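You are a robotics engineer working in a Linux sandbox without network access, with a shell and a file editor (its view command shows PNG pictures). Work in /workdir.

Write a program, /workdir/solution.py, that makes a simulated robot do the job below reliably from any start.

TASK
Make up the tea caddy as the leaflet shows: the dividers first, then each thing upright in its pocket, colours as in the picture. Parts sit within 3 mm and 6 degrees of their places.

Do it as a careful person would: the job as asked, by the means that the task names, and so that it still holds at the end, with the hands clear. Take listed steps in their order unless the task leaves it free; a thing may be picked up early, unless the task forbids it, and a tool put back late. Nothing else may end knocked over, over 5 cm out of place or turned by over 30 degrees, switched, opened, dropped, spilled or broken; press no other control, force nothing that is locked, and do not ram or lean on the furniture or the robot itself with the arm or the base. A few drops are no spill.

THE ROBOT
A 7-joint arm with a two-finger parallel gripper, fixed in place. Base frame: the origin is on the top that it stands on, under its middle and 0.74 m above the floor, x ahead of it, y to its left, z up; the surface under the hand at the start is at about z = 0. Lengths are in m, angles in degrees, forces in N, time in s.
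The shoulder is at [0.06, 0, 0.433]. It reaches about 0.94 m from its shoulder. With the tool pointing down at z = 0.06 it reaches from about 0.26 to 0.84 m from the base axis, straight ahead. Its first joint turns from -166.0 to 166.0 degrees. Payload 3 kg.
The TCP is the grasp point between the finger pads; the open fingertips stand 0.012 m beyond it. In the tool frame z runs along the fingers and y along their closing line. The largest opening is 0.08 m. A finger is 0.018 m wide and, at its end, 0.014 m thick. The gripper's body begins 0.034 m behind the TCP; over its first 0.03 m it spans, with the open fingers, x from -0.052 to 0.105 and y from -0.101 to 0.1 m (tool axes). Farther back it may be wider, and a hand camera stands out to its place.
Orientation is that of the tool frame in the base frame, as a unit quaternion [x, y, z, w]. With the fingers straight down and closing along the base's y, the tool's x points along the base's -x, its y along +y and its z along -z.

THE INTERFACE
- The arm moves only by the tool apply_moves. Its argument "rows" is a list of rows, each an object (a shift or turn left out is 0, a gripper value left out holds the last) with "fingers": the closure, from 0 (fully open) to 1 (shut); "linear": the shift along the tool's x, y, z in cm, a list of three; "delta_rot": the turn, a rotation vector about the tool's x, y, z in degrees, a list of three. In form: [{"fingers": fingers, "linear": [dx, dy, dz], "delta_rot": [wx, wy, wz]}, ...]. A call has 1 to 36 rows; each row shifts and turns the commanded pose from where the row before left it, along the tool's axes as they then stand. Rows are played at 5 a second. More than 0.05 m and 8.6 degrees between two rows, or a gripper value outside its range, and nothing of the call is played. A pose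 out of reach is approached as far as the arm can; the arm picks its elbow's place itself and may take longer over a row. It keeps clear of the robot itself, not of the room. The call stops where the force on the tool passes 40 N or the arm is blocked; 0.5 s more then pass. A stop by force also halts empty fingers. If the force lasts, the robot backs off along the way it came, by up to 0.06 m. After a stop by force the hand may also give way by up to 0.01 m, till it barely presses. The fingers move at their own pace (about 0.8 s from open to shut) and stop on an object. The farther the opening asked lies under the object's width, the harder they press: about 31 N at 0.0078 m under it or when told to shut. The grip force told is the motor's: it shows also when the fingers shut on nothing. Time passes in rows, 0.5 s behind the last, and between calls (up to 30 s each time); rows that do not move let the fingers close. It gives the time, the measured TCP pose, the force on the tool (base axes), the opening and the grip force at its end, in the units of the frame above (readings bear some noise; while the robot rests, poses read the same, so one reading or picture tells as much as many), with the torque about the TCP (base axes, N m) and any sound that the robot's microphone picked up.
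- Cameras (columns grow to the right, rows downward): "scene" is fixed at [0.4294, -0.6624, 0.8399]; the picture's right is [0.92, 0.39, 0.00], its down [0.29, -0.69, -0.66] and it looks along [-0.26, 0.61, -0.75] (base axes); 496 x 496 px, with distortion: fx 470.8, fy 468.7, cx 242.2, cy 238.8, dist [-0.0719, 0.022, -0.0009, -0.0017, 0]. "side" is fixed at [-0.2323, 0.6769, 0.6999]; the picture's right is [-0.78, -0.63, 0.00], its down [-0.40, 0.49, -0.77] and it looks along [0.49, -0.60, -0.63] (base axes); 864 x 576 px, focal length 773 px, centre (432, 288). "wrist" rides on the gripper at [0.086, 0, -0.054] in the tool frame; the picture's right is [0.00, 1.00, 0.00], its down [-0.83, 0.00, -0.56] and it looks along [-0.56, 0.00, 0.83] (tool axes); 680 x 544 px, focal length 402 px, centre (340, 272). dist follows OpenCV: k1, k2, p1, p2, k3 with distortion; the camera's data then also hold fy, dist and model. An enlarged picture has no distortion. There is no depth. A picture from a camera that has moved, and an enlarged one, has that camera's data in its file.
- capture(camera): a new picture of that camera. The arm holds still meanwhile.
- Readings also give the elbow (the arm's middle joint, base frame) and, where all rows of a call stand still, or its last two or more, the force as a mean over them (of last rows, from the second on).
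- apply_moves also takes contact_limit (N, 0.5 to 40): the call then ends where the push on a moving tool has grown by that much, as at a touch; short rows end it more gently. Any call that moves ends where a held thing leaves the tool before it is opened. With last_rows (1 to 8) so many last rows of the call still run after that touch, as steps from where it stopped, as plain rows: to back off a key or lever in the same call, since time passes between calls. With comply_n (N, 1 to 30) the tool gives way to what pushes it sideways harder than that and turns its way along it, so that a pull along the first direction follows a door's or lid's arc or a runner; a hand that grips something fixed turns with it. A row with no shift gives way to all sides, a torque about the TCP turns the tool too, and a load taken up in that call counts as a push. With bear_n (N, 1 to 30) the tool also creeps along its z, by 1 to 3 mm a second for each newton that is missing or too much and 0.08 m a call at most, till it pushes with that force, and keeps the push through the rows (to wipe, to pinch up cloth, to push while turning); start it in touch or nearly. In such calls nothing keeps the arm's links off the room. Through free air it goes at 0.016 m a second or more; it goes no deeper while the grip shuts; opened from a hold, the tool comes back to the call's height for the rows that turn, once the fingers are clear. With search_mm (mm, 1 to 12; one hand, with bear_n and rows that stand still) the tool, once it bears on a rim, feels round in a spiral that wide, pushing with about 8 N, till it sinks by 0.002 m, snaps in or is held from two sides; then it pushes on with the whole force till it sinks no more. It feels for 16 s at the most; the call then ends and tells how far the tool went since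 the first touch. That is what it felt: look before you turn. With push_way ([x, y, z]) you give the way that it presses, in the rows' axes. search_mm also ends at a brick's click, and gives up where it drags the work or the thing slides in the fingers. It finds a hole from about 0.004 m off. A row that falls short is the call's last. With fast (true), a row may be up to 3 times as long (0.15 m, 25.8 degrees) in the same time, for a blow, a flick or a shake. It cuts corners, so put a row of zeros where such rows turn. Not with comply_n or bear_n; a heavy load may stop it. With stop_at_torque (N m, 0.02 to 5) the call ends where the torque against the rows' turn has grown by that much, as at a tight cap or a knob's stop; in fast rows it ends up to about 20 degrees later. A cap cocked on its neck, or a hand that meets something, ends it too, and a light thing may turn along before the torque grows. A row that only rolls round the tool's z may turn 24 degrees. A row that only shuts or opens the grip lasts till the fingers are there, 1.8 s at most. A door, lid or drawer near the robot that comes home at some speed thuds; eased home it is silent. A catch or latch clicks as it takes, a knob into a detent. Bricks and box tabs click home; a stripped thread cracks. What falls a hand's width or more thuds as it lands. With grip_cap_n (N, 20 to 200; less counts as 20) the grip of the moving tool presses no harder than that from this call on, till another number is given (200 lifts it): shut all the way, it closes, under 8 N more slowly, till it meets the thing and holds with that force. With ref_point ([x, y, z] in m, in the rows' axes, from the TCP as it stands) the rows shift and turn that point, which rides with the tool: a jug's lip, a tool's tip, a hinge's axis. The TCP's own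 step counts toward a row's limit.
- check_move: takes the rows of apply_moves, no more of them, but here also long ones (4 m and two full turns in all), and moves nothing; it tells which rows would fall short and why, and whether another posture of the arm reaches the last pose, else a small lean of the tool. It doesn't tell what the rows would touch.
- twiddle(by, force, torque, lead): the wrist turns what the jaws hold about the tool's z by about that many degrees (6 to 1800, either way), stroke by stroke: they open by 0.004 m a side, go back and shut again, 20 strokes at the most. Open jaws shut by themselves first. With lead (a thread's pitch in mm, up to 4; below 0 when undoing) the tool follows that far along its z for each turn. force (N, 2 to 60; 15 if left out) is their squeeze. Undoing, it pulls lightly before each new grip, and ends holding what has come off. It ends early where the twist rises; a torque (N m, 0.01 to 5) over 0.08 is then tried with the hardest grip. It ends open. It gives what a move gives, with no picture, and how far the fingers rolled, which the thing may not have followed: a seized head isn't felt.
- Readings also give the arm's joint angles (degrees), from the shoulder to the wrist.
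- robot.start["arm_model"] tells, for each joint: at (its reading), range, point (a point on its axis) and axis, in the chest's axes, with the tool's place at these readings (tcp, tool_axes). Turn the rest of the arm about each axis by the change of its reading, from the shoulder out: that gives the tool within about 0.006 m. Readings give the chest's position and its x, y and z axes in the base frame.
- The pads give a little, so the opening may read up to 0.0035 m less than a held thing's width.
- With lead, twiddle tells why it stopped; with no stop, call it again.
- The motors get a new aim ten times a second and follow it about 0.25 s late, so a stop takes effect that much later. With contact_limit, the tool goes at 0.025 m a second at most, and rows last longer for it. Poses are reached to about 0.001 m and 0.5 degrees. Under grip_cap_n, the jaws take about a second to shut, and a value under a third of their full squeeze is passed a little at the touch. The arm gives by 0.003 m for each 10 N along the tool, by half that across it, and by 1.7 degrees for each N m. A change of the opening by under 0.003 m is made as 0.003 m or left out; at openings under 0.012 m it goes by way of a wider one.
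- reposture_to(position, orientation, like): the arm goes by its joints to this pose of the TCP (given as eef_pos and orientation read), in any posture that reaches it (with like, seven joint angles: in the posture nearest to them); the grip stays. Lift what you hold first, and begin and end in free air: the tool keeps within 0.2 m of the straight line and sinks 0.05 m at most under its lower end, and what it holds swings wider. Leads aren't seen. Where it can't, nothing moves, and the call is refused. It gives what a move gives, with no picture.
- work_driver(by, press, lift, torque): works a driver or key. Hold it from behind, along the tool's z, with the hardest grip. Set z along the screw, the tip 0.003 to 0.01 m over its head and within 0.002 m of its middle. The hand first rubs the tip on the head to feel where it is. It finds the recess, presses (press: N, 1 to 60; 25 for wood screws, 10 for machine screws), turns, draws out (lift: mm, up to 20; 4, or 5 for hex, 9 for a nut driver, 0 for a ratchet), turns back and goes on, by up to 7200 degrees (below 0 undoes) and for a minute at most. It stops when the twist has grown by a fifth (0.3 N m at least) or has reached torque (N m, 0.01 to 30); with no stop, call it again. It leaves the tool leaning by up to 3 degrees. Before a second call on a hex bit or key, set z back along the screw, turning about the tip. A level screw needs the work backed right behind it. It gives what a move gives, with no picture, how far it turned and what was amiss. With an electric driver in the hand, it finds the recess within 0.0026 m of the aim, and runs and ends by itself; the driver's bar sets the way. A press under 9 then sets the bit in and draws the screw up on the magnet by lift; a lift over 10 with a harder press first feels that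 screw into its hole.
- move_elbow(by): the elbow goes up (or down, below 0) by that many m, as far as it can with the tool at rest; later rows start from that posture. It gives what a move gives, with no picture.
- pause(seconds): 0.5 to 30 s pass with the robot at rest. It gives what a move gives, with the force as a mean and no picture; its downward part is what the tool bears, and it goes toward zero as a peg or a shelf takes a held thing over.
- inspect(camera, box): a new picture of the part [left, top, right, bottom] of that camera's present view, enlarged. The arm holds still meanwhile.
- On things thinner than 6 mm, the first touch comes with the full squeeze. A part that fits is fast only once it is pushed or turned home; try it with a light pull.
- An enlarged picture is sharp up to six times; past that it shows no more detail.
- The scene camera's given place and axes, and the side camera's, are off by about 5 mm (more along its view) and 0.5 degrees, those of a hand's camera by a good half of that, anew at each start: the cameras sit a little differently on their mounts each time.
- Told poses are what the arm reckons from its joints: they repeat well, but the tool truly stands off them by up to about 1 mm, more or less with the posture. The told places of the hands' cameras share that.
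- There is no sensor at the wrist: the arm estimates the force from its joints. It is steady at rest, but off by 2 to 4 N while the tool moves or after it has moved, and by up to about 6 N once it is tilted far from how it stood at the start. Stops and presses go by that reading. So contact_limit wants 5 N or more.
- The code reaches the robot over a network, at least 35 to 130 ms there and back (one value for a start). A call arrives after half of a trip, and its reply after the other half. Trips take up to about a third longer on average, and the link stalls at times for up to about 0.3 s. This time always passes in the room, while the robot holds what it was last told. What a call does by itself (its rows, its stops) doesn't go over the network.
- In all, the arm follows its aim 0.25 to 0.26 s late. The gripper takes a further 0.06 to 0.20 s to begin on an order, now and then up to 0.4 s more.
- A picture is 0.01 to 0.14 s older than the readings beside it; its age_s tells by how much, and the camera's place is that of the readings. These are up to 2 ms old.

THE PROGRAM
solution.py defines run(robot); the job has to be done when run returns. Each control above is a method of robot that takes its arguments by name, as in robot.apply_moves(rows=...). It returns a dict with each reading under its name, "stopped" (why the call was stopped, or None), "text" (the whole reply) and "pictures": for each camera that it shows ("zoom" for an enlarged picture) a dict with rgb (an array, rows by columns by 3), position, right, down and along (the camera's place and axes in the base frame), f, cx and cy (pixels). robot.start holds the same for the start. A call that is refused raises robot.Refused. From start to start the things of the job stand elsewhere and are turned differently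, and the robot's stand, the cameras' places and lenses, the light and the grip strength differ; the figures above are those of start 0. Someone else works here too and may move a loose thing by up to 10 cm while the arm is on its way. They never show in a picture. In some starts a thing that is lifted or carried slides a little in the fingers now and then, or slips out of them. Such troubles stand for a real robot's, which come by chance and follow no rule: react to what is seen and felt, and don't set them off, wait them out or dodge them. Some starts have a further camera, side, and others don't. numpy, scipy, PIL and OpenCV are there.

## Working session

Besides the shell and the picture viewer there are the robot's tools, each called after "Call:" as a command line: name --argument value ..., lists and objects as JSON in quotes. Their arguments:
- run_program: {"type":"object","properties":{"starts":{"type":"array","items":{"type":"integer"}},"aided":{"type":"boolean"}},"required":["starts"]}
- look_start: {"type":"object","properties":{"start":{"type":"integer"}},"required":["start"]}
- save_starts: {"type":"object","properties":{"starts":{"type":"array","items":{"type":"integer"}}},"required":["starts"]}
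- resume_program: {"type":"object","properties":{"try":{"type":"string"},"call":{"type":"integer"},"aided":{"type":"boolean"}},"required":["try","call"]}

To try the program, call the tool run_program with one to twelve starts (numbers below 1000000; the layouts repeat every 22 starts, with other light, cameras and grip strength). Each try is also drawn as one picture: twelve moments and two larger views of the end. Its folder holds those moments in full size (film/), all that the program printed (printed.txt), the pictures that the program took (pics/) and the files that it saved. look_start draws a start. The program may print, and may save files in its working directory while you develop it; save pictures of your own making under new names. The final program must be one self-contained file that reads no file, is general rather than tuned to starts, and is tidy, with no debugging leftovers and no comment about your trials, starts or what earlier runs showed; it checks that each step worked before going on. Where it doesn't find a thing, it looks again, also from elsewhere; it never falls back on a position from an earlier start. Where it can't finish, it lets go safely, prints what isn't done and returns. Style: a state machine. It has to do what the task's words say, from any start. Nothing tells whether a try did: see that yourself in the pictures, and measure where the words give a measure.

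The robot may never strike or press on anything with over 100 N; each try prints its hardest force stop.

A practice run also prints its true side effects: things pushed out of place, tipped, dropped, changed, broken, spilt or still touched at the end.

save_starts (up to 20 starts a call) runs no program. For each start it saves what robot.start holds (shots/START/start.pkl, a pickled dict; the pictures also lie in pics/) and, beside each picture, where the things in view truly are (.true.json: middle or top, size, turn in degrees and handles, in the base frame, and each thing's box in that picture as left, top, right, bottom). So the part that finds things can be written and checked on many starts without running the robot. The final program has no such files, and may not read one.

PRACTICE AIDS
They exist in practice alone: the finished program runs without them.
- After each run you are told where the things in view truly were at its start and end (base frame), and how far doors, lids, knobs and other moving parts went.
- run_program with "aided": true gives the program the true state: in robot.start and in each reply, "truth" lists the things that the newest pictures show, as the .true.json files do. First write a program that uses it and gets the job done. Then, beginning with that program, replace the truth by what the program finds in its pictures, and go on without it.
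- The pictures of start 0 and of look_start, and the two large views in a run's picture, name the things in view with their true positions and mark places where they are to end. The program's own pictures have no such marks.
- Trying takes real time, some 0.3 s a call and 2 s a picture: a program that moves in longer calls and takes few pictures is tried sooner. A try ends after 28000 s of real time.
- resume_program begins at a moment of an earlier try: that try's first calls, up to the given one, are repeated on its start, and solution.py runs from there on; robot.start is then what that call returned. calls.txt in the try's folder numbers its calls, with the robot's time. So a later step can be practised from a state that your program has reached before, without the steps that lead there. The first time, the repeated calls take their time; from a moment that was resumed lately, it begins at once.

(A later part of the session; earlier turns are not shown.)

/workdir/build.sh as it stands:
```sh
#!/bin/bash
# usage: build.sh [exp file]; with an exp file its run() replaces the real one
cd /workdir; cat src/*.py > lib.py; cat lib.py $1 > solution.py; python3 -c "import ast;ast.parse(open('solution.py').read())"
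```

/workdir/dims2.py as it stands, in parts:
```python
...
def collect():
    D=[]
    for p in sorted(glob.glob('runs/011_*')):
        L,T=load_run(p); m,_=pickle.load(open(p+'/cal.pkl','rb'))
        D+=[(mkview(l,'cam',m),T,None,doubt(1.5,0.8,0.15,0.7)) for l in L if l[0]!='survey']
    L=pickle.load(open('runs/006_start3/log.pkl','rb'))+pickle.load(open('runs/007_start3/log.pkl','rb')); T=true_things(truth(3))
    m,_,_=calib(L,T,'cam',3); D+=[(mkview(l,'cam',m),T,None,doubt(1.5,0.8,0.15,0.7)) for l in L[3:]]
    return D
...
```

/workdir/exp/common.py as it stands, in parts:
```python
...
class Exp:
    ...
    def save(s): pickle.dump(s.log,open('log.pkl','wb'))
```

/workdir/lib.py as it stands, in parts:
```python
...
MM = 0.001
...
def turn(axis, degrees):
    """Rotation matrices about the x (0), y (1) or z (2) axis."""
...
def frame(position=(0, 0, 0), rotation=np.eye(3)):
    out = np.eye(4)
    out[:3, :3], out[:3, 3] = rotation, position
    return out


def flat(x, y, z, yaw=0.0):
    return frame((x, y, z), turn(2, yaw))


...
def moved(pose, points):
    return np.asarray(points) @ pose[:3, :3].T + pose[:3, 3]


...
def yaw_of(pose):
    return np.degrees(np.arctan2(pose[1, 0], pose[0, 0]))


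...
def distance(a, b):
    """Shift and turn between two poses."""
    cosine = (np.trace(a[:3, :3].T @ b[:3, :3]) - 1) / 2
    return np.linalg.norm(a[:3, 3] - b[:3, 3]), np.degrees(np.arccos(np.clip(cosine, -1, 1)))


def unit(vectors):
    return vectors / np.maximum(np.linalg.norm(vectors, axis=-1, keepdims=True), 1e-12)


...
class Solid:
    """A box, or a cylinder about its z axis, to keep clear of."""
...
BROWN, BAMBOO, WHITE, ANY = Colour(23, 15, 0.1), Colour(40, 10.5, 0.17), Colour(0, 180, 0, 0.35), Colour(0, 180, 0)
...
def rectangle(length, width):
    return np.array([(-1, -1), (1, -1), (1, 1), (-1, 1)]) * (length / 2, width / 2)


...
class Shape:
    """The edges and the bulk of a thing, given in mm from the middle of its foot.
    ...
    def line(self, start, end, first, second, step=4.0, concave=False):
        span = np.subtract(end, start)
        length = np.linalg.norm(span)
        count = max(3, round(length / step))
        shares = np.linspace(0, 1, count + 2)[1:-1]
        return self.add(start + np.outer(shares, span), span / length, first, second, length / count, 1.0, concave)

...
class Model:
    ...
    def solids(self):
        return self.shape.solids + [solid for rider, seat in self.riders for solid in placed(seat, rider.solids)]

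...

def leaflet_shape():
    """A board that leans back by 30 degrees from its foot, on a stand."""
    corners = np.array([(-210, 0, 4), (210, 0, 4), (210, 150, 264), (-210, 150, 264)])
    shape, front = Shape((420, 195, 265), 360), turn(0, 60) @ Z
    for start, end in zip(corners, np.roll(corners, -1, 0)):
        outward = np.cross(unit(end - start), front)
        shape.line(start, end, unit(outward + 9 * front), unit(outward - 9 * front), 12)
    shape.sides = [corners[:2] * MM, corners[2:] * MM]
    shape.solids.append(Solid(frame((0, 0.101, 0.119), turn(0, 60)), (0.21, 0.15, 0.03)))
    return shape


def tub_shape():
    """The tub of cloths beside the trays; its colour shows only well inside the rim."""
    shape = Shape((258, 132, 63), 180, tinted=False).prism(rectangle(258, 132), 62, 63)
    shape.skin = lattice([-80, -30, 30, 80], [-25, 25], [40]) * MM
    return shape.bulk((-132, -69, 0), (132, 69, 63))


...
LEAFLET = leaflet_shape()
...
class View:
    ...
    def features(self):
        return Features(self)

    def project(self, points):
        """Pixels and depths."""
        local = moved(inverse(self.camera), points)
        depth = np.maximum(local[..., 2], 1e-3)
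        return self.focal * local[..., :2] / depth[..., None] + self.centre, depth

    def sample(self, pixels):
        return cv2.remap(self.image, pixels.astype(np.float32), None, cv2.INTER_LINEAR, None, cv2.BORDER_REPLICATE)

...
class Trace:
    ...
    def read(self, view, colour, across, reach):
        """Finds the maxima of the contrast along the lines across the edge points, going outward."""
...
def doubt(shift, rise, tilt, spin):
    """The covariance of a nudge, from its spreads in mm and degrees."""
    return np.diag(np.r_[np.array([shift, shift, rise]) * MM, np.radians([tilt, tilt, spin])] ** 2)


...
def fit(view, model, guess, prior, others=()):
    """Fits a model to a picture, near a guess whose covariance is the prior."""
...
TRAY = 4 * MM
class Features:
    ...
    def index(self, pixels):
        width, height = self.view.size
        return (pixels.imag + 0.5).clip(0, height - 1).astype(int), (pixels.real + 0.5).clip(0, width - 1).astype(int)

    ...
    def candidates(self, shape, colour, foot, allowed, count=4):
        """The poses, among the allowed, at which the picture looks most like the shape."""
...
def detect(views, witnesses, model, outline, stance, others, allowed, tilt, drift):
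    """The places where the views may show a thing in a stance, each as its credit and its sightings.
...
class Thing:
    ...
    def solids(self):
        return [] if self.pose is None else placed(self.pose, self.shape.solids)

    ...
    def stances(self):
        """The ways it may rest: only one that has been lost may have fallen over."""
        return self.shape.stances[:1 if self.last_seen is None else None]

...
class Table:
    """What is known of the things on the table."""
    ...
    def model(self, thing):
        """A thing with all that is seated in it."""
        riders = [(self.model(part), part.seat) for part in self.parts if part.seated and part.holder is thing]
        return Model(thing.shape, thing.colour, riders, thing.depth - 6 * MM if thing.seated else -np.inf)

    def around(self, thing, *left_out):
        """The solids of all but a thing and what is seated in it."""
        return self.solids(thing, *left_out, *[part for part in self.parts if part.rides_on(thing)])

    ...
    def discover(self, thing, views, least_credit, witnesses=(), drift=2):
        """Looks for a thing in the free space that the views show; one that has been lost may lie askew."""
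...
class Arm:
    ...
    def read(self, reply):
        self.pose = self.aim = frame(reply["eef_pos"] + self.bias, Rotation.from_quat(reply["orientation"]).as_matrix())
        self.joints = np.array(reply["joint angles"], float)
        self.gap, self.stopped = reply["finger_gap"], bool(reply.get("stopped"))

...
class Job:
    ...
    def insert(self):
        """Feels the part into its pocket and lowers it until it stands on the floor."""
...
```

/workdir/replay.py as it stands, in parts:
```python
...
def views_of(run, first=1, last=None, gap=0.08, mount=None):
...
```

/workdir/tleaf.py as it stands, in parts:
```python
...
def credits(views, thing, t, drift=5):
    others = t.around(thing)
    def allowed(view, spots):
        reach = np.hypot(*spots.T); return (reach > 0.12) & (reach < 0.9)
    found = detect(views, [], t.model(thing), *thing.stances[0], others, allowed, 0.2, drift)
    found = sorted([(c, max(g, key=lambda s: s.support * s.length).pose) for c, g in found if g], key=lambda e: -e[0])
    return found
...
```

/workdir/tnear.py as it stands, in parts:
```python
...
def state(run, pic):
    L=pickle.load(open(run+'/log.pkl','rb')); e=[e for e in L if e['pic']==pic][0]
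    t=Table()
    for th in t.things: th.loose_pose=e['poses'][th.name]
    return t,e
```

View /workdir/v/m.png

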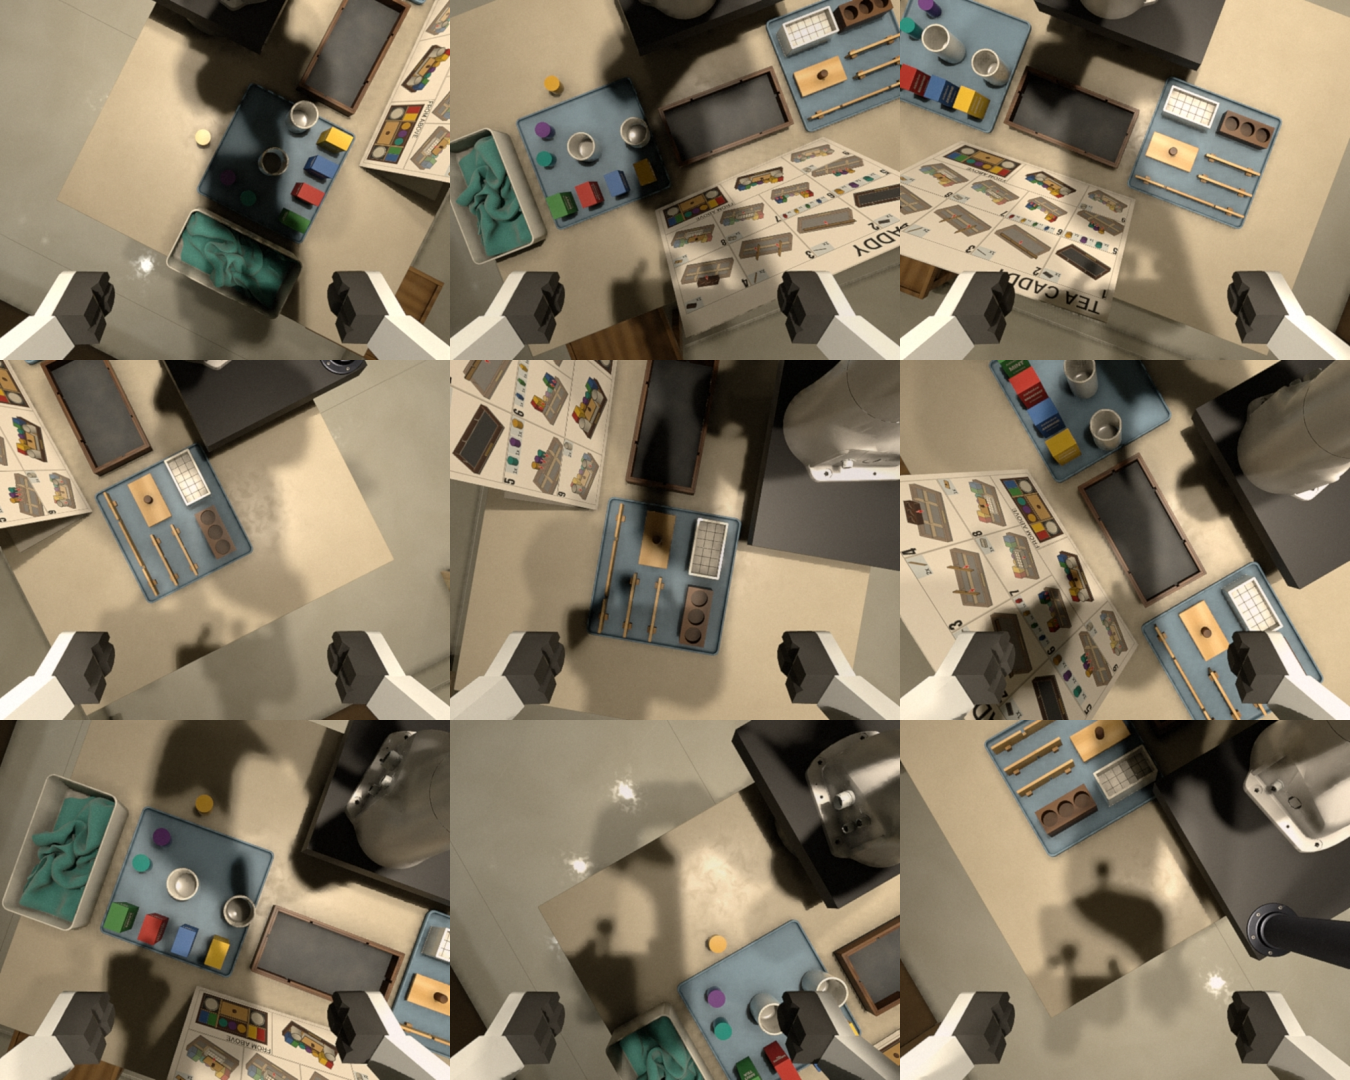

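```bash
cd /workdir; cat src/60_parts.py
```

```text
# ------------------------------------------------------------------ things

BACK_ROW, FRONT_ROW = 34.75, -27.25
SURE_CREDIT, LEAST_CREDIT, FAIR_CREDIT = 0.5, 0.25, 0.15
CLEAR_FACING = 0.5
FALLEN = 55


@dataclass(eq=False)
class Thing:
    """Something on the table.  A part has a place in the frame of its holder, so deep under the holder's rim."""
    name: str
    shape: Shape
    colour: Colour
    holder: "Thing" = None
    place: np.ndarray = None
    depth: float = 0.0
    loose_pose: np.ndarray = None
    seat: np.ndarray = None
    last_seen: np.ndarray = None
    home: np.ndarray = None
    facing: float = 0.0
    setbacks: int = 0
    bad_grips: list = field(default_factory=list)

    @property
    def seated(self):
        return self.seat is not None

    @property
    def pose(self):
        """Where it is, if that is known; a seated part rides with its holder."""
        if not self.seated:
            return self.loose_pose
        return None if self.holder.pose is None else self.holder.pose @ self.seat

    @pose.setter
    def pose(self, pose):
        if self.seated:
            seat = inverse(self.holder.pose) @ pose
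            self.seat = flat(*seat[:2, 3], self.place[2, 3], yaw_of(seat))
        else:
            self.loose_pose = pose

    @property
    def solids(self):
        return [] if self.pose is None else placed(self.pose, self.shape.solids)

    @property
    def stances(self):
        """The ways it may rest: only one that has been lost may have fallen over."""
        return self.shape.stances[:1 if self.last_seen is None else None]

    @property
    def fallen(self):
        return tilt_of(self.pose) > FALLEN

    @property
    def facing_known(self):
        """Whether it is clear which way round it stands, or after a fall which end is its top."""
        in_doubt = self.shape.gaps or (len(self.stances) > 1 and (self.fallen or self.shape is not CUP))
        return self.seated or not in_doubt or self.facing >= CLEAR_FACING

    def grips_for(self, target):
        """The grips that may take it to a target; those like one that went wrong, or closing aslant, are dearer."""
        def failures(grip):
            return sum(shift < 6 * MM and angle < 20 for shift, angle in
                       (distance(grip.tool, bad.tool) for bad in self.bad_grips))

        def slant(grip):
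            return abs(self.pose[2] @ grip.tool[:, 1])

        def rights(grip):
            return (slant(grip) < 0.17 and tilt_of(self.pose @ grip.tool) > 125
                    and tilt_of(grip.endings[0]) < tilt_of(self.pose) - 45)

        if tilt_of(target) > FALLEN:
            options = shifting_grips(self.shape, self.pose)
        else:
            options = filter(rights, RIGHTING_GRIPS[self.shape]) if self.fallen else GRIPS[self.shape]
        return [replace(grip, cost=grip.cost + 400 * failures(grip) + 3000 * max(slant(grip) - 0.05, 0))
                for grip in options]

    def rides_on(self, other):
        return self.seated and (self.holder is other or self.holder.rides_on(other))

    def lose(self):
        self.last_seen = self.last_seen if self.pose is None else self.pose[:3, 3]
        self.loose_pose, self.seat, self.facing = None, None, 0.0

    def offset(self, pose):
        """How the part's top lies, at a pose, to the nearest of the alike turns of its place."""
        top = frame(self.shape.size * Z)
        offset = inverse(self.holder.pose @ self.place @ top) @ pose @ top
        spin = yaw_of(offset) - (wrapped(yaw_of(offset), self.shape.period) if self.shape.period else 0)
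        return offset @ flat(0, 0, 0, -spin)

    def in_place(self, pose, tolerance):
        offset = self.offset(pose)
        return np.hypot(*offset[:2, 3]) < tolerance and abs(offset[2, 3]) < 3 * MM and distance(offset, frame())[1] < 5

    def settle(self):
        """Counts the part as seated if it lies close enough to its place."""
        if self.in_place(self.pose, 2.3 * MM):
            offset = self.offset(self.pose)
            self.seat = self.place @ flat(*offset[:2, 3], 0, yaw_of(offset))
        return self.seated


def leaflet_steps(caddy):
    """The parts, grouped by the leaflet's steps."""
    def part(name, shape, colour, x, y, z=FLOOR, yaw=0.0, holder=caddy):
        return Thing(name, shape, colour, holder, flat(x * MM, y * MM, z * MM, yaw), holder.shape.size[2] - z * MM)

    block = part("pod block", BLOCK, BROWN, 0, BACK_ROW)
    pot = part("sugar pot", POT, WHITE, 0, FRONT_ROW)
    return [[part("long divider", LONG_DIVIDER, BAMBOO, 0, SLOT_Y)],
            [part("left divider", SHORT_DIVIDER, BAMBOO, -SLOT_X, 0, yaw=90),
             part("right divider", SHORT_DIVIDER, BAMBOO, SLOT_X, 0, yaw=90)],
            [block],
            [part(f"{name} pod", POD, colour, x, 0, HOLE_FLOOR, holder=block) for name, colour, x in
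             (("purple", PURPLE, 0), ("gold", GOLD, -HOLE_PITCH), ("teal", TEAL, HOLE_PITCH))],
            [part(f"{name} carton", CARTON, colour, x, BACK_ROW) for name, colour, x in
             (("red", RED, -108.7), ("yellow", YELLOW, -76.8), ("blue", BLUE, 108.7), ("green", GREEN, 76.8))],
            [pot],
            [part("lid", LID, BAMBOO, 0, 0, 40 - LID_PLUG, holder=pot)],
            [part("left cup", CUP, WHITE, -92.75, FRONT_ROW), part("right cup", CUP, WHITE, 92.75, FRONT_ROW)]]


class Table:
    """What is known of the things on the table."""

    def __init__(self):
        self.caddy = Thing("caddy", CADDY, BROWN)
        self.leaflet = Thing("leaflet", LEAFLET, ANY)
        self.tub = Thing("tub", TUB, CLOTH)
        self.steps = leaflet_steps(self.caddy)
        self.parts = [part for step in self.steps for part in step]
        self.by_size = sorted(self.parts, key=lambda part: -part.shape.size.prod())
        self.things = [self.caddy, self.leaflet, self.tub] + self.parts
        self.free_spots = []

    def solids(self, *left_out):
        return [solid for thing in self.things if thing not in left_out for solid in thing.solids]

    def tall(self):
        """What stands higher than the parts do; until the leaflet is found, it may be anywhere."""
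        return self.leaflet.solids or [Solid(flat(1.4, 0, 0.1), (1, 1, 0.17))]

    def site(self, part, target=None):
        """The surroundings of a part, or of a target for it."""
        own, pose = (part.solids, part.pose) if target is None else ([], target)
        return Site(self.solids(part), own, self.tall(), part.shape.heights(pose).min())

    def note_free_spot(self, part):
        """Keeps the spot that a part is lifted from, as one where something can stand; a divider needs its rack."""
        if part.shape in DIVIDERS:
            part.home = part.pose if part.home is None else part.home
        elif tilt_of(part.pose) < 1 and part.pose[2, 3] < 7 * MM:
            part.home = part.pose
            self.free_spots.append(Solid(part.pose, part.shape.size / 2))

    def spots_for(self, part, lying=False):
        """Poses at which a part may be set down, upright or as it lies; the surely level, roomy ones come first."""
        def overhang(pose):
            return 0 if lying else max(least_gap(self.free_spots, moved(pose, part.shape.corners)).max(), 12 * MM)

        others, size = self.solids(part), part.shape.size
        homes = [] if part.home is None or lying or part.fallen else [part.home]
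        homes = [home for home in homes if least_gap(others, moved(home, size * Z / 2)) > size[:2].min() / 2]
        if part.shape in DIVIDERS:
            return homes
        spots = np.reshape([spot.pose[:3, 3] for spot in self.free_spots], (-1, 3))
        room = np.minimum(least_gap(others, spots + 0.02 * Z), STAND.gap(spots + 0.07 * Z) - 0.06)
        order = [index for index in np.argsort(-room) if room[index] > np.hypot(*size[:2]) / 2 + 0.01]
        if lying:
            stance, yaws = part.shape.rested(part.pose[:3, :3]), range(0, 360, 60)
        else:
            stance, yaws = frame(), (0, 90) if part.shape.period and not part.fallen else (0,)
        return homes + sorted((flat(*spots[index], yaw_of(self.free_spots[index].pose) + yaw) @ stance
                               for index in order for yaw in yaws), key=overhang)

    def model(self, thing):
        """A thing with all that is seated in it."""
        riders = [(self.model(part), part.seat) for part in self.parts if part.seated and part.holder is thing]
        return Model(thing.shape, thing.colour, riders, thing.depth - 6 * MM if thing.seated else -np.inf)

    def around(self, thing, *left_out):
        """The solids of all but a thing and what is seated in it."""
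        return self.solids(thing, *left_out, *[part for part in self.parts if part.rides_on(thing)])

    def sight(self, thing, view, prior, guess=None):
        return fit(view, self.model(thing), thing.pose if guess is None else guess, prior, self.around(thing))

    def facing(self, thing, view):
        """Above 0 if a view shows the thing the way round that it is taken to be, below 0 if flipped."""
        shape, seen = thing.shape, self.sight(thing, view, doubt(1, 1, 1.5 if thing.fallen else 0.2, 0.4))
        if shape.gaps or shape.prints:
            return (facing_by_gaps if shape.gaps else facing_by_prints)(seen, shape, self.solids(thing))
        return 2 * (seen.support - self.sight(thing, view, doubt(1.5, 1.5, 2, 2), seen.pose @ shape.flip).support)

    def note_facing(self, thing, views):
        """Gathers evidence of which way round a thing is, and flips its pose if that is wrong."""
        thing.facing += sum(self.facing(thing, view) for view in views)
        if thing.facing < 0:
            thing.pose, thing.facing = thing.pose @ thing.shape.flip, -thing.facing

    def lookalikes(self, thing):
        """The smaller loose parts of a thing's colour, for which a piece of it may have been taken."""
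        return [part for part in self.parts if part.colour == thing.colour and not part.seated
                and part.pose is not None and part.shape.size.prod() < thing.shape.size.prod()]

    def discover(self, thing, views, least_credit, witnesses=(), drift=2):
        """Looks for a thing in the free space that the views show; one that has been lost may lie askew."""
        lookalikes, size = self.lookalikes(thing), thing.shape.size
        others, tilt = self.around(thing, *lookalikes), 0.2 if thing.last_seen is None or thing is self.caddy else 3
        girth = np.clip(size[:2].min() / 2 - 3 * MM, 4 * MM, 18 * MM)

        def allowed(view, spots):
            reach, feet = np.hypot(*spots.T), np.c_[spots, np.full(len(spots), 8 * MM)]
            shown = ~hidden(view.camera[:3, 3], feet + (size[2] - 4 * MM) * Z, others + [STAND])
            return shown & (reach > 0.12) & (reach < 0.9) & (least_gap(others, feet) > girth)

        found = [entry for stance in thing.stances
                 for entry in detect(views, list(witnesses), self.model(thing), *stance, others, allowed, tilt, drift)]
        best_credit, sightings = max(found, key=lambda entry: entry[0], default=(0, []))
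        if best_credit >= least_credit:
            thing.pose = max(sightings, key=lambda sighting: sighting.support * sighting.length).pose
            for part in lookalikes:
                if least_gap(thing.solids, moved(part.pose, part.shape.size * Z / 2)) < 4 * MM:
                    part.pose, part.facing = None, 0.0
        return best_credit >= least_credit

    def recognise(self, part, view):
        """Whether a lost part shows about in its own place after all."""
        if part.holder is None or not (part.holder.seated or part.holder is self.caddy) or part.holder.pose is None:
            return False
        seen = self.sight(part, view, doubt(2.5, 1.5, 1.5, 2.5), part.holder.pose @ part.place)
        if credit(seen, part.shape, part.colour, self.around(part)) > FAIR_CREDIT:
            part.pose = seen.pose
            part.settle()
        return part.pose is not None

    def refine(self, things, views, mount, spread):
        """Fits the things to all the views at once, and returns the camera's mount that goes with that."""
        for shift in (spread, 1):
            prior = doubt(shift, 2, 0.3, 0.4 * shift)
            groups = [[self.sight(thing, view, prior) for view in views] for thing in things]
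            groups = [[seen for seen in group if seen.support > 0.35 and seen.length > 0.06] for group in groups]
            level = [flat(*thing.pose[:2, 3], 0 if thing is self.caddy else TRAY / 2, yaw_of(thing.pose))
                     for thing in things]
            priors = [doubt(8, 0.7 if thing is self.caddy else 2, 0.15, 2) for thing in things]
            mount, poses = adjust(mount, groups, level, priors)
            for thing, pose in zip(things, poses):
                thing.pose = pose
            for view in views:
                view.mount = mount
        return mount
```

```bash
cd /workdir; sed -n 140,300p src/80_job.py; sed -n 130,215p src/20_shapes.py
```

```text
        """A new view; a held part is measured in it."""
        view = self.arm.look(free)
        if self.holding:
            self.measure_held(view, spreads)
        return view

    def measure_held(self, view, spreads):
        """Finds how the part lies in the fingers: about as before, or else slid or swung between the pads."""
        transfer, part = self.transfer, self.transfer.part

        def sight(pivot, spreads):
            guess = view.tool @ PADS @ frame(rotation=turn(1, pivot)) @ inverse(PADS) @ transfer.grasped
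            return fit(view, self.table.model(part), guess, doubt_in_hand(view.tool, guess, spreads))

        steady, slid = sight(0, spreads), sight(0, HELD_SANK if part.shape is LONG_DIVIDER else HELD_SLID)
        likely = spreads is HELD_PIVOTED or slid.pose[2, 3] < steady.pose[2, 3] + 0.5 * MM
        seen = slid if slid.support > steady.support + CLEARLY_BETTER * (1 if likely else 2.5) else steady
        if seen.support < WELL_SEEN:
            swung = max((sight(pivot, HELD_SLID) for pivot in PIVOTS), key=lambda sighting: sighting.support)
            seen = swung if swung.support > max(WELL_SEEN, seen.support + 2 * CLEARLY_BETTER) else seen
        part.pose, transfer.in_hand = seen.pose, inverse(view.tool) @ seen.pose
        if seen is not steady or spreads is not HELD_STEADY:
            transfer.grasped = transfer.in_hand
        view.load = part.solids

    def locate(self, thing, view, tilt):
        """A sighting of a resting thing, about where it is taken to be."""
        if tilt_of(thing.pose) > ASKEW:
            guess, priors = thing.pose, (doubt(0.8, 0.8, 1.5, 1), doubt(4, 3, 7, 4))
        else:
            guess = flat(*thing.pose[:3, 3], yaw_of(thing.pose))
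            priors = doubt(0.8, 0.5, tilt, 0.4), doubt(4, 1 + tilt, tilt, 2.5)
        seen, pushed = (self.table.sight(thing, view, prior, guess) for prior in priors)
        return pushed if pushed.support > max(SEEN, seen.support + CLEARLY_BETTER) else seen

    def track(self, thing, view, tilt=0.12):
        """Updates the pose of a resting thing from a view; False if it is not about where it was."""
        seen = self.locate(thing, view, tilt)
        shown = seen.support > (FAINTLY_SEEN if thing is self.table.caddy or thing.setbacks > 1 else SEEN)
        if shown:
            thing.pose = seen.pose
        return shown

    def learn_facing(self, thing):
        for view in self.views_from(side_views(thing)):
            if not self.track(thing, view):
                thing.setbacks += 1
                return thing.lose()
            self.table.note_facing(thing, [view])
            if thing.facing_known:
                return

    def survey(self):
        """Finds the caddy, calibrates the camera on it and finds the rest."""
        arm, table, caddy = self.arm, self.table, self.table.caddy
        arm.rise_to(SURVEY_HEIGHT)
        views = list(self.views_from(overviews()))
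        further = self.views_from(overviews(0.36, 0.55, (40, 0, -40, -90, 90), 60))
        for thing in (caddy, table.leaflet):
            while not table.discover(thing, views, SURE_CREDIT, drift=5):
                views.append(next(further, None))
                if views[-1] is None:
                    return State.RETIRE
        views += self.views_from(close_views(caddy.pose[:3, 3], 0.36, (90, 0, -90)))
        arm.mount = table.refine([caddy], views, arm.mount, 4)
        if table.discover(table.tub, views, FAIR_CREDIT):
            table.tub.pose[2, 3] = 0
        found = [caddy] + [part for part in table.by_size if table.discover(part, views, SURE_CREDIT)]
        arm.mount = table.refine(found, views, arm.mount, 1.5)
        for thing in found:
            if not thing.facing_known:
                table.note_facing(thing, views)
        return State.CHOOSE

    def missing(self):
        return [thing for thing in [self.table.caddy] + self.table.by_size
                if thing.pose is None and not thing.seated and thing.setbacks <= MOST_SETBACKS]

    def search(self, thing, view, views):
        """Looks for a thing in the newest of the views; how it rests is settled by adding two from its sides."""
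        if self.table.discover(thing, [view], SURE_CREDIT, views) and len(thing.stances) > 1:
            views += islice(self.views_from(side_views(thing)), 2)
            thing.pose = None
            self.table.discover(thing, views[-5:], SURE_CREDIT, views[:-5])

    def find(self):
        """Looks for the missing things, first around where they were last seen and then all over the table."""
        table, missing, views = self.table, self.missing(), []
        if self.holding:
            missing, poses = [table.caddy], raised_views(self.transfer.station.above)
        else:
            poses = [pose for thing in missing[:2] if thing.last_seen is not None
                     for pose in close_views(thing.last_seen, 0.42, (0, 70, -70))]
            poses += overviews(0.58, 0.5, (70, 35, -35, -70)) + overviews(0.36, 0.5, (-95, -60, -25, 25, 60, 95), 50)
        self.arm.rise_to(0.16)
        for view in self.views_from(poses):
            views.append(view)
            for thing in missing:
                if thing.pose is None and not table.recognise(thing, view):
                    self.search(thing, view, views)
            if all(thing.pose is not None for thing in missing):
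                break
        for thing in missing:
            if thing.pose is None and not table.discover(thing, views, LEAST_CREDIT):
                thing.setbacks += 1 if self.holding else MOST_SETBACKS // 2
            elif not thing.facing_known:
                table.note_facing(thing, views)
        if not self.holding:
            return State.CHOOSE
        return State.CARRY if table.caddy.pose is not None and table.caddy.facing_known else self.put_aside("no caddy")

    # Planning

    def choose(self):
        """Picks the next part in the leaflet's order that the hand can take to its place."""
        table, self.transfer = self.table, None
        if self.missing():
            return State.FIND
        if table.caddy.pose is None:
            return State.RETIRE
        if not self.slid:
            self.transfer = self.plan_slide()
        for step in table.steps:
            waiting = [part for part in step if not part.seated and part.pose is not None
                       and part.setbacks < MOST_SETBACKS and (part.holder is table.caddy or part.holder.seated)]
            for part in [table.caddy] + waiting:
                if not part.facing_known and self.transfer is None:
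                    self.learn_facing(part)
                    if part.pose is None:
                        return State.FIND
            for plan in (self.plan, self.plan_detour):
                for part in waiting:
                    self.transfer = self.transfer or plan(part)
            if waiting and self.transfer is None:
                self.transfer = self.plan_slide()
            if self.transfer:
                return State.APPROACH
            if step[0].shape in DIVIDERS and not all(part.seated for part in step):
                break
        return State.INSPECT

    def plan(self, part, spot=None, grips=None):
        """Plans to take a part to a spot or else to its place; a fallen one goes to a spot first."""
        table = self.table
        if part.fallen and spot is None:
            transfers = filter(None, (self.plan(part, spot) for spot in table.spots_for(part)[:8]))
            return min(transfers, key=lambda transfer: transfer.station.costs.min(), default=None)
        target = part.holder.pose @ part.place if spot is None else spot
        found = best_transfer(part.shape, grips or part.grips_for(target), part.pose, target,
                              table.site(part), table.site(part, target), self.arm.joints)
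        return found and Transfer(part, *found, spot)

    def plan_if(self, part, mover, pose):
        """Whether a part could be taken to its place if a thing stood elsewhere."""
        actual, mover.pose = mover.pose, pose
        possible = self.plan(part) is not None
        mover.pose = actual
        return possible

    def plan_detour(self, part):
        """Plans to set a part, or a neighbour that is in its way, down on a free spot."""
        On a rounded edge it rests lower than a box would, by the sink.
        """
        stance = shifted(self.rested(turn(1, tilt) @ turn(2, spin)), -sink * MM * Z)
        size = np.abs(stance[:3, :3]) @ self.size / MM
        outline = Shape(size, self.period if tilt == 180 else 180, face=size[2] if self.period else size[2] / 2)
        edges = placed_edges(stance, self.edges_from(moved(inverse(stance), Z)))
        outline.edges = edges[edges["point"][:, 2] > 0.45 * outline.size[2]]
        self.stances.append((outline.bulk(size * (-0.45, -0.45, 0), size * (0.45, 0.45, 1)), stance))
        return self

    @property
    def flip(self):
        """The turn after which it looks nearly as before: round about if it has gaps, else end over end."""
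        return flat(0, 0, 0, 180) if self.gaps else frame(self.size * Z, turn(1, 180))

    @cached_property
    def skin(self):
        """Points just under the top faces, where the thing's colour shows best."""
        points = []
        for solid in self.solids[:4]:
            spots = lattice([-0.6, 0, 0.6], [-0.55, 0.55], [0.9]) if solid.round else lattice(
                [-0.9, -0.3, 0.3, 0.9], [-0.4, 0.4], [0.9])
            points.append(moved(solid.pose, spots[:, [1, 0, 2] if solid.half[1] > solid.half[0] else [0, 1, 2]]
                                * solid.half))
        points = np.vstack(points)
        return points if len(points) <= 16 else points[::2]

    def edges_from(self, eye):
        """The edges that face an eye, each where its bevel shows, and the outlines of the barrels."""
        sight = unit(eye - self.edges["point"])
        turned = np.einsum("nkj,nj->nk", self.edges["normals"], sight)
        edges, outward = self.edges.copy(), self.edges["normals"].sum(1)
        edges["outline"] = (turned.min(1) < 0) & ~edges["concave"]
        grazed = unit(np.cross(edges["tangent"], sight))
        grazed *= np.sign((grazed * outward).sum(1, keepdims=True))
        shown = np.where(edges["outline"][:, None], grazed, unit(outward))
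        edges["point"] += edges["bevel"][:, None] * (shown - outward)
        edges["trust"] = np.minimum(edges["trust"] * np.where(edges["outline"], 1, CREASE_TRUST), 1)
        found = [edges[np.where(edges["outline"], turned.max(1) > 0, turned.min(1) > 0.04)]]
        away, azimuth = np.hypot(*eye[:2]), np.arctan2(eye[1], eye[0])
        for (radius, height, trust), side in product(self.barrels, (-1, 1)):
            if away > 1.3 * radius:
                outward = turn(2, np.degrees(azimuth + side * np.arccos(radius / away))) @ X
                found.append(np.array([(radius * outward + height * Z, Z, (outward, outward), ANY,
                                        4 * MM, 0, trust, False, True)], EDGE))
        return np.concatenate(found)


@dataclass
class Model:
    """A coloured shape, with the models that ride on it and their poses in its frame.

    Its edges are too dark to use up to the height to which it is sunk.
    """
    shape: Shape
    colour: Colour
    riders: list = ()
    sunk: float = -np.inf

    @property
    def solids(self):
        return self.shape.solids + [solid for rider, seat in self.riders for solid in placed(seat, rider.solids)]

    def edges_from(self, eye):
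        own = self.shape.edges_from(eye)
        own["colour"] = self.colour if self.shape.tinted else ANY
        return np.concatenate([own[own["point"][:, 2] > self.sunk]] + [
            placed_edges(seat, rider.edges_from(moved(inverse(seat), eye))) for rider, seat in self.riders])


SLOT_X, SLOT_Y, SLOT_WIDTH, SLOT_DEPTH = 58.0, 7.5, 6.0, 4.0
FLOOR, RIM = 10.0, 32.0
HOLE_PITCH, HOLE_FLOOR = 35.5, 18.0
LID_PLUG = 7.0


def slotted(start, end, middles, depth):
    """The corners along one side of a polygon, with slots that go so deep to its right."""
    start, along = np.array(start, float), unit(np.subtract(end, start))
    corners, halfway, right = [start], (start + end) / 2, along[::-1] * (1, -1)
    for middle in middles:
        for run, out in ((-0.5, 0), (-0.5, 1), (0.5, 1), (0.5, 0)):
            corners.append(halfway + (middle + run * SLOT_WIDTH) * along + out * depth * right)
    return corners
```

```bash
cd /workdir; timeout 500 python3 - <<'EOF'
from tleaf import *
import pickle
for r in ('runs/046_start421','runs/044_start421'):
    views = views_of(r, 1, 5); t = Table()
    t.discover(t.caddy, views, 0.3, drift=5)
    l = credits(views, t.leaflet, t)
    f = lambda e: '%.2f (%d %d %d)' % (e[0], e[1][0, 3] * 1000, e[1][1, 3] * 1000, yaw_of(e[1]))
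    print(r, *map(f,l))
    for v in views:
        print([ (np.round(p[:2,3]*1000), round(yaw_of(p))) for p in v.features.candidates(LEAFLET, ANY, TRAY/2, lambda view,spots: (np.hypot(*spots.T)>0.12)&(np.hypot(*spots.T)<0.9))])
EOF
```

```text
runs/046_start421 0.03 (-54 211 -179) -0.05 (248 -73 -90) -0.08 (474 -514 0) -0.14 (398 5 -88) -0.14 (427 -514 0) -0.14 (443 -513 0) -0.18 (-37 182 0) -0.18 (423 373 90) -0.22 (207 -514 0) -0.28 (396 -46 91) -0.30 (395 -32 -87)
[(array([395., -30.]), -90), (array([ 475., -222.]), 17), (array([ 382., -475.]), -180), (array([249., -72.]), -91)]
[(array([ 475., -514.]), 0), (array([ 443., -514.]), 0), (array([ 207., -515.]), 0), (array([ 428., -514.]), 0)]
[(array([189., 170.]), 0), (array([425., 373.]), 90), (array([158., 371.]), -90), (array([399., -48.]), 89)]
[(array([394.,   6.]), -90), (array([-40., 183.]), 0), (array([399., 167.]), 0), (array([-58., 209.]), -180)]
runs/044_start421 0.04 (-54 211 -179) -0.12 (397 5 -88) -0.16 (-37 182 0) -0.18 (423 374 90) -0.20 (391 -47 89) -0.21 (145 -515 0) -0.22 (207 -515 0) -0.23 (177 -515 0) -0.33 (396 -32 -87)
[(array([395., -32.]), -90), (array([525.,  26.]), 92), (array([ 379., -488.]), -180), (array([525.,  42.]), 92)]
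[(array([ 146., -516.]), 0), (array([ 125., -516.]), 0), (array([ 208., -517.]), 0), (array([ 177., -516.]), 0)]
[(array([188., 170.]), 0), (array([425., 373.]), 90), (array([158., 371.]), -90), (array([392., -47.]), 90)]
[(array([393.,   6.]), -91), (array([-56., 209.]), -180), (array([-41., 182.]), 0), (array([396., 167.]), 0)]
```

```bash
cd /workdir; grep -h "^   leaflet" runs/0[34]*/printed.txt | sort | uniq -c | sort -k4 | awk '{print $3,$4,$5,$6,$7}' | head -70 | column -c 200; python3 - <<'EOF'
import json
for s in (3,):
    d=json.load(open(f'shots/{s}/pics/000_scene.true.json'))
    print([x for x in (d if isinstance(d,list) else d.get('things',d)) if 'leaf' in str(x)][:2])
EOF
```

```text
[]bash: column: command not found
```

```bash
cd /workdir; for f in runs/0[34]*/printed.txt; do s=${f#*start}; s=${s%/*}; echo "$((s%22)) $s $(grep -m1 '^   leaflet' $f | cut -c11-)"; done | grep '\[' | sort -n | awk '!s[$2]++' | head -70; python3 - <<'EOF'
import json
d=json.load(open(f'shots/3/pics/000_scene.true.json'))
print(str(d)[:1500])
EOF
```

```text
0 132  [446.46  59.07   2.93] -87.9 
0 308  [445.15  59.01   0.78] -88.1 
0 418  [441.41  57.69   1.49] -87.9 
1 111  [455.43  13.69   0.78] -90.0 
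1 309  [459.16  11.96   3.25] -89.6 
1 419  [461.3   16.49  -1.16] -89.6 
2 200  [445.03 153.6    4.85] -90.0 
2 420  [446.66 153.3   -0.11] -89.1 
3 113  [451.61 -15.29   4.87] -88.0 
3 201  [450.34  -7.47   7.05] -88.0 
3 3  [444.95 -11.75   4.69] -87.9 
3 311  [446.46 -13.31   7.12] -87.9 
3 421  [450.55 -17.08   8.51] -87.6 
4 202  [454.1   29.35   0.96] -91.6 
4 400  [454.32  28.9    9.91] -91.4 
4 422  [447.02  33.11   0.91] -91.0 
5 203  [441.65  65.76   3.1 ] -89.3 
5 401  [445.13  61.23  -2.59] -89.6 
5 423  [441.75  67.25   4.28] -89.9 
6 138  [ 456.61 -234.41    0.34] -89.3 
6 204  [ 451.91 -233.33    5.41] -89.8 
6 402  [ 455.51 -228.02    5.05] -89.4 
6 424  [ 457.54 -224.51    6.22] -89.5 
7 205  [451.32 153.05   4.87] -89.2 
7 403  [451.51 154.84   2.88] -88.5 
8 206  [455.77 110.12   6.12] -89.6 
8 404  [456.05 107.1    1.38] -89.5 
9 207  [452.14 -14.77   0.06] -89.8 
9 405  [458.93  -9.07  -3.27] -90.4 
10 406  [455.84 137.8   -1.44] -91.3 
11 407  [458.    60.51   2.16] -89.9 
12 12  [447.02 150.91   4.98] -90.4 
12 122  [442.18 148.23   1.27] -90.5 
12 408  [450.38 153.75   2.15] -90.0 
13 123  [443.19 115.14  -3.61] -90.1 
13 409  [449.74 111.47   1.73] -90.1 
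14 124  [ 393.57 -249.42    3.76] -134.4 
14 410  [ 396.93 -251.52    0.23] -134.3 
15 125  [455.99  12.33   2.  ] -91.8 
15 411  [443.64  15.62   2.42] -91.9 
16 126  [442.2  -46.48   2.85] -90.4 
16 302  [439.84 -50.72   1.6 ] -90.2 
16 412  [446.19 -54.95   4.06] -89.7 
17 127  [456.54 -22.45   3.6 ] -92.0 
17 17  [448.84 -26.05   2.64] -92.1 
17 413  [445.47 -21.26   3.44] -91.8 
18 128  [447.58  19.74   6.14] -87.4 
18 304  [443.32  16.45   0.38] -87.5 
18 414  [446.54  17.84   1.36] -87.1 
19 129  [452.59 120.12   4.33] -90.1 
19 415  [450.69 120.15   2.86] -90.0 
20 130  [444.23 151.57  -0.45] -89.0 
20 416  [443.78 147.77   2.32] -88.9 
21 131  [ 406.47 -227.01   -0.19] -133.2 
21 307  [ 418.3  -215.22   -0.74] -133.7 
21 417  [ 417.58 -220.71    2.11] -133.9 
{'time_s': 0.0, 'things': [{'name': 'tea caddy', 'centre': [0.319, 0.0, 0.016], 'size': [0.268, 0.137, 0.032], 'yaw': 89.0, 'tilt': 0, 'foot_top_z': [0.0, 0.032], 'box': [154, 227, 271, 319]}, {'name': 'long divider', 'centre': [0.39, 0.305, 0.015], 'size': [0.257, 0.005, 0.022], 'yaw': -90.0, 'tilt': 0, 'foot_top_z': [0.004, 0.026], 'box': [254, 323, 359, 391]}, {'name': 'sugar pot lid', 'centre': [0.31, 0.235, 0.018], 'size': [0.108, 0.058, 0.028], 'yaw': -90.0, 'tilt': 0, 'foot_top_z': [0.004, 0.032], 'box': [268, 294, 320, 335]}, {'name': 'short divider', 'centre': [0.34, 0.37, 0.015], 'size': [0.126, 0.005, 0.022], 'yaw': -90.0, 'tilt': 0, 'foot_top_z': [0.004, 0.026], 'box': [314, 336, 368, 371]}, {'name': 'short divider', 'centre': [0.29, 0.37, 0.015], 'size': [0.126, 0.005, 0.022], 'yaw': -90.0, 'tilt': 0, 'foot_top_z': [0.004, 0.026], 'box': [324, 319, 377, 353]}, {'name': 'purple coffee pod', 'centre': [0.202, -0.383, 0.02], 'size': [0.034, 0.034, 0.032], 'yaw': -84.0, 'tilt': 0, 'foot_top_z': [0.004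, 0.037], 'box': [128, 176, 141, 190]}, {'name': 'gold coffee pod', 'centre': [0.113, -0.329, 0.016], 'size': [0.034, 0.034, 0.032], 'yaw': 32.0, 'tilt': 0, 'foot_top_z': [0.0, 0.033], 'box': [161, 168, 173, 182]}, {'name': 'teal coffee pod', 'centre': [0.262, -0.403, 0.02], 'size': [0.034, 0.034, 0.032], 'yaw': -166.0, 'tilt': 0, 'foot_top_z': [0.004, 0.037], 'box': [109, 185, 122, 200]}, {'name': 'sugar pot', 'centre': [0.21, 0.235, 0.024], 'size': [0.108, 0.058, 0.04]
```

```bash
cd /workdir; cat tnear.py | head -30; timeout 500 python3 - <<'EOF'
from replay import *
import pickle, cv2
outs=[]
for r in ('runs/044_start419','runs/044_start418'):
    log=pickle.load(open(r+'/log.pkl','rb'))
    print(type(log), len(log), (log[0].keys() if isinstance(log[0],dict) else [type(x) for x in log[0]]))
EOF
```

```text
import pickle, numpy as np, time
from lib import *
np.set_printoptions(precision=2, suppress=True, linewidth=200)
def state(run, pic):
    L=pickle.load(open(run+'/log.pkl','rb')); e=[e for e in L if e['pic']==pic][0]
    t=Table()
    for th in t.things: th.loose_pose=e['poses'][th.name]
    return t,e
<class 'list'> 125 dict_keys(['aim', 'pic', 'call', 'tool', 'gap', 'mount', 'truth', 'poses', 'joints', 'part', 'grasped', 'in_hand', 'force'])
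<class 'list'> 121 dict_keys(['aim', 'pic', 'call', 'tool', 'gap', 'mount', 'truth', 'poses', 'joints', 'part', 'grasped', 'in_hand', 'force'])
```

```bash
cd /workdir; timeout 500 python3 - <<'EOF'
from replay import *
from tnear import state
import pickle, cv2
outs=[]
for r in ('runs/044_start419','runs/044_start418'):
    log=pickle.load(open(r+'/log.pkl','rb'))
    t,e=state(r,log[9]['pic'])
    views=views_of(r,1,8,mount=e['mount'])
    for v,l in zip(views,log): v.tool=l['tool']
    # refit
    pose=flat(*t.leaflet.pose[:2,3],0,yaw_of(t.leaflet.pose))
    best=[]
    for v in views:
        s=fit(v,t.model(t.leaflet),pose,doubt(5,1,0.2,1))
        print(r,v.file[-14:],'%.2f %.2f'%(s.support,s.length),s.pose[:3,3]*1000,'%.1f'%yaw_of(s.pose))
        best.append(s)
    s=max(best,key=lambda s:s.support*s.length)
    u,w=np.meshgrid(np.arange(-220,220,0.5),np.arange(310,-10,-0.5))
    pts=np.stack([u,w*0.5,4+w*np.sin(np.radians(60))],-1)*MM
    outs.append(s.view.sample(s.view.project(moved(s.pose,pts))[0]))
im=np.vstack(outs).clip(0,255).astype(np.uint8)[...,::-1].copy()
for k in range(2):
    for x in range(-200,201,50): cv2.putText(im,str(x),(int((x+220)*2)-10,k*640+636),0,0.45,(0,0,255),1); cv2.line(im,(int((x+220)*2),k*640+615),(int((x+220)*2),k*640+625),(0,0,255))
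    for y in range(0,301,50): cv2.putText(im,str(y),(0,k*640+int((310-y)*2)-3),0,0.45,(0,0,255),1); cv2.line(im,(0,k*640+int((310-y)*2)),(25,k*640+int((310-y)*2)),(0,0,255))
cv2.imwrite('v/m.png',im)
np.save('/tmp/leaf.npy',np.array(outs))
EOF
```

```text
runs/044_start419 /005_wrist.png 0.89 0.56 [456.91  14.7   -0.1 ] -89.8
runs/044_start419 /009_wrist.png 0.73 1.06 [455.46  14.3    2.49] -89.8
runs/044_start419 /012_wrist.png 0.80 1.13 [455.3   14.02   2.74] -89.7
runs/044_start419 /016_wrist.png 0.91 0.60 [455.56  14.07  -0.07] -89.8
runs/044_start419 /021_wrist.png 0.80 0.44 [457.61  12.84  -0.12] -89.9
runs/044_start419 /025_wrist.png 0.95 0.46 [457.3   27.82  -0.36] -89.7
runs/044_start419 /028_wrist.png 0.90 0.50 [455.38  26.14  -0.35] -89.6
runs/044_start418 /004_wrist.png 0.90 0.49 [443.48  56.63   0.02] -88.1
runs/044_start418 /008_wrist.png 0.71 1.00 [443.54  56.63   2.25] -88.1
runs/044_start418 /012_wrist.png 0.75 1.25 [443.34  57.43   2.38] -88.1
runs/044_start418 /016_wrist.png 0.89 0.67 [443.28  57.98  -0.02] -88.2
runs/044_start418 /021_wrist.png 0.90 0.38 [443.88  57.35   0.02] -88.2
runs/044_start418 /025_wrist.png 0.83 0.47 [443.68  56.84   0.05] -88.2
runs/044_start418 /028_wrist.png 0.86 0.52 [443.87  56.66   0.06] -88.2
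```

View /workdir/v/m.png

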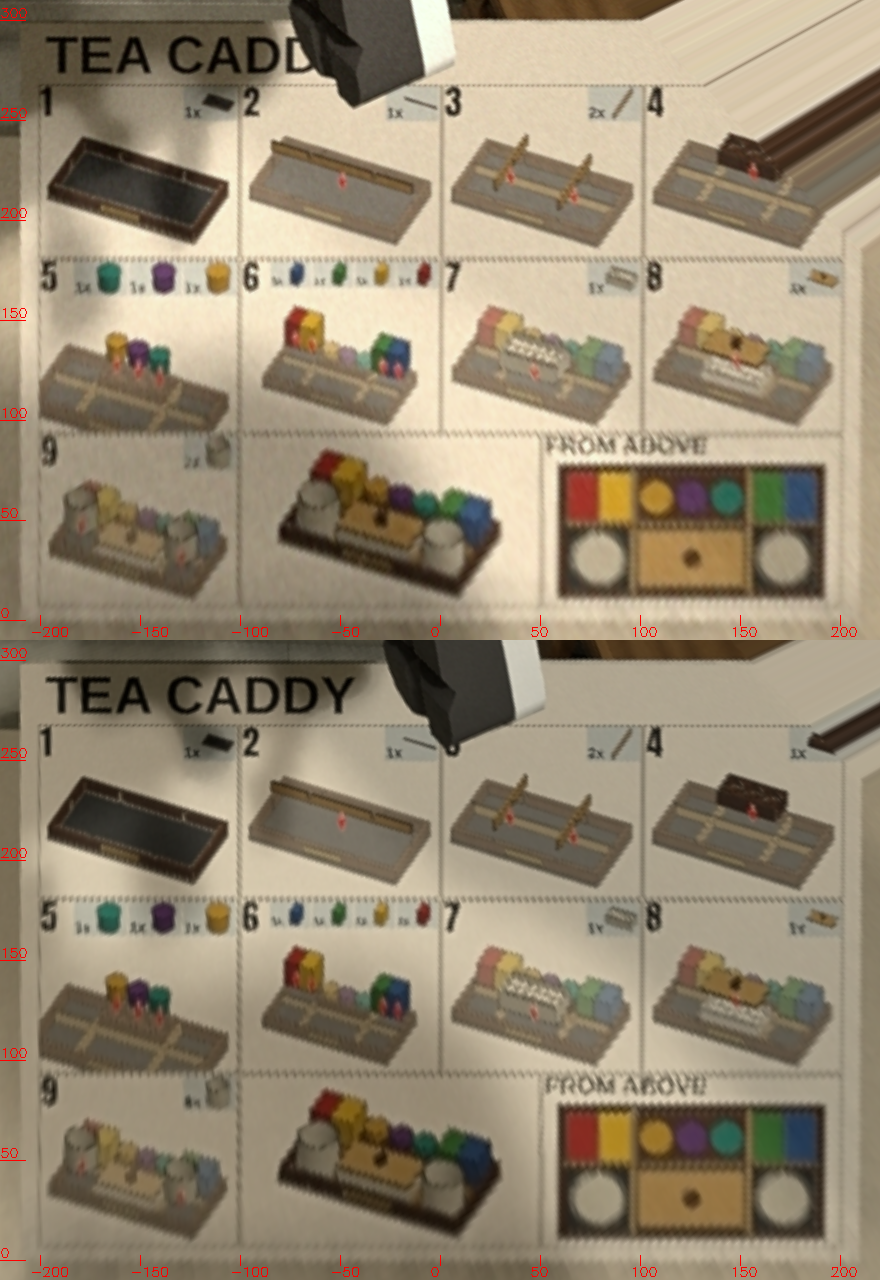

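```bash
cd /workdir; python3 - <<'EOF'
import re
p='src/20_shapes.py'; s=open(p).read()
old=s[s.index('def leaflet_shape():'):s.index('def tub_shape():')]
new='''def leaflet_shape():
    """A sheet that leans back by 30 degrees from its foot, on a stand; the rules and the plan view on it count too."""
    shape, (across, up, front) = Shape((420, 195, 265), 360), turn(0, 60).T
    shape.sides = []
    for middle, size, sides in (((0, 150), (420, 300), 4), ((0, 137), (402, 87), 4), ((125.5, 45), (133, 66.5), 4)):
        corners = (rectangle(*size) + middle) @ (across, up) + 4 * Z
        shape.sides += [corners[:2] * MM, corners[2:] * MM]
        for start, end in zip(corners, np.roll(corners, -1, 0)):
            outward = np.cross(unit(end - start), front)
            shape.line(start, end, unit(outward + 9 * front), unit(outward - 9 * front), size[0] / 35)
    shape.solids.append(Solid(frame((0, 0.101, 0.119), turn(0, 60)), (0.21, 0.15, 0.03)))
    return shape


'''
open(p,'w').write(s.replace(old,new))
EOF
./build.sh exp/trace.py
cat > tleaf.py <<'EOF'
import sys, glob, pickle, os, gc, time
from replay import *
import lib
def credits(views, thing, t, drift=5):
    others = t.around(thing)
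    def allowed(view, spots):
        reach = np.hypot(*spots.T); return (reach > 0.12) & (reach < 0.9)
    found = detect(views, [], t.model(thing), *thing.stances[0], others, allowed, 0.2, drift)
    found = sorted([(c, max(g, key=lambda s: s.support * s.length).pose) for c, g in found if g], key=lambda e: -e[0])
    return found
def unique_runs():
    seen = {}
    for r in sorted(glob.glob('runs/0*_start*')):
        if int(r[5:8]) >= 20 and len(glob.glob(r + '/pics/*_wrist.png')) >= 8: seen[int(r.split('start')[1])] = r
    return seen
def one(n, r):
    views = views_of(r, 1, 5); t = Table()
    t.discover(t.caddy, views, 0.3, drift=5)
    t0 = time.process_time(); l = credits(views, t.leaflet, t)
    f = lambda e: '%.2f (%d %d %d)' % (e[0], e[1][0, 3] * 1000, e[1][1, 3] * 1000, yaw_of(e[1]))
    rival = lambda L: [e for e in L if distance(e[1], L[0][1])[0] > 0.025][:1]
    print(n % 22, n, 'leaf', *map(f, l[:1] + rival(l)), '%.1fs' % (time.process_time() - t0), flush=True)
def main(part, parts=2, only=None):
    for n, r in sorted(unique_runs().items())[part::parts]:
        if only is None or n in only:
            one(n, r); gc.collect()
EOF
timeout 300 python3 -c "
import sys; sys.path.insert(0,'.')
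from tleaf import *
main(0,1,(421,419,418,113,311,307))"
```

```text
3 113 leaf 1.01 (451 -15 -87) 0.16 (748 35 92) 5.6s
21 307 leaf 0.96 (419 -214 -134) 0.22 (555 -495 45) 5.4s
3 311 leaf 1.20 (448 -14 -87) -0.14 (151 -509 0) 5.4s
0 418 leaf 1.14 (441 57 -88) 0.08 (733 39 92) 4.7s
1 419 leaf 1.02 (454 14 -89) 0.36 (755 14 90) 3.1s
3 421 leaf 0.80 (450 -17 -87) 0.29 (746 42 92) 4.9s
```

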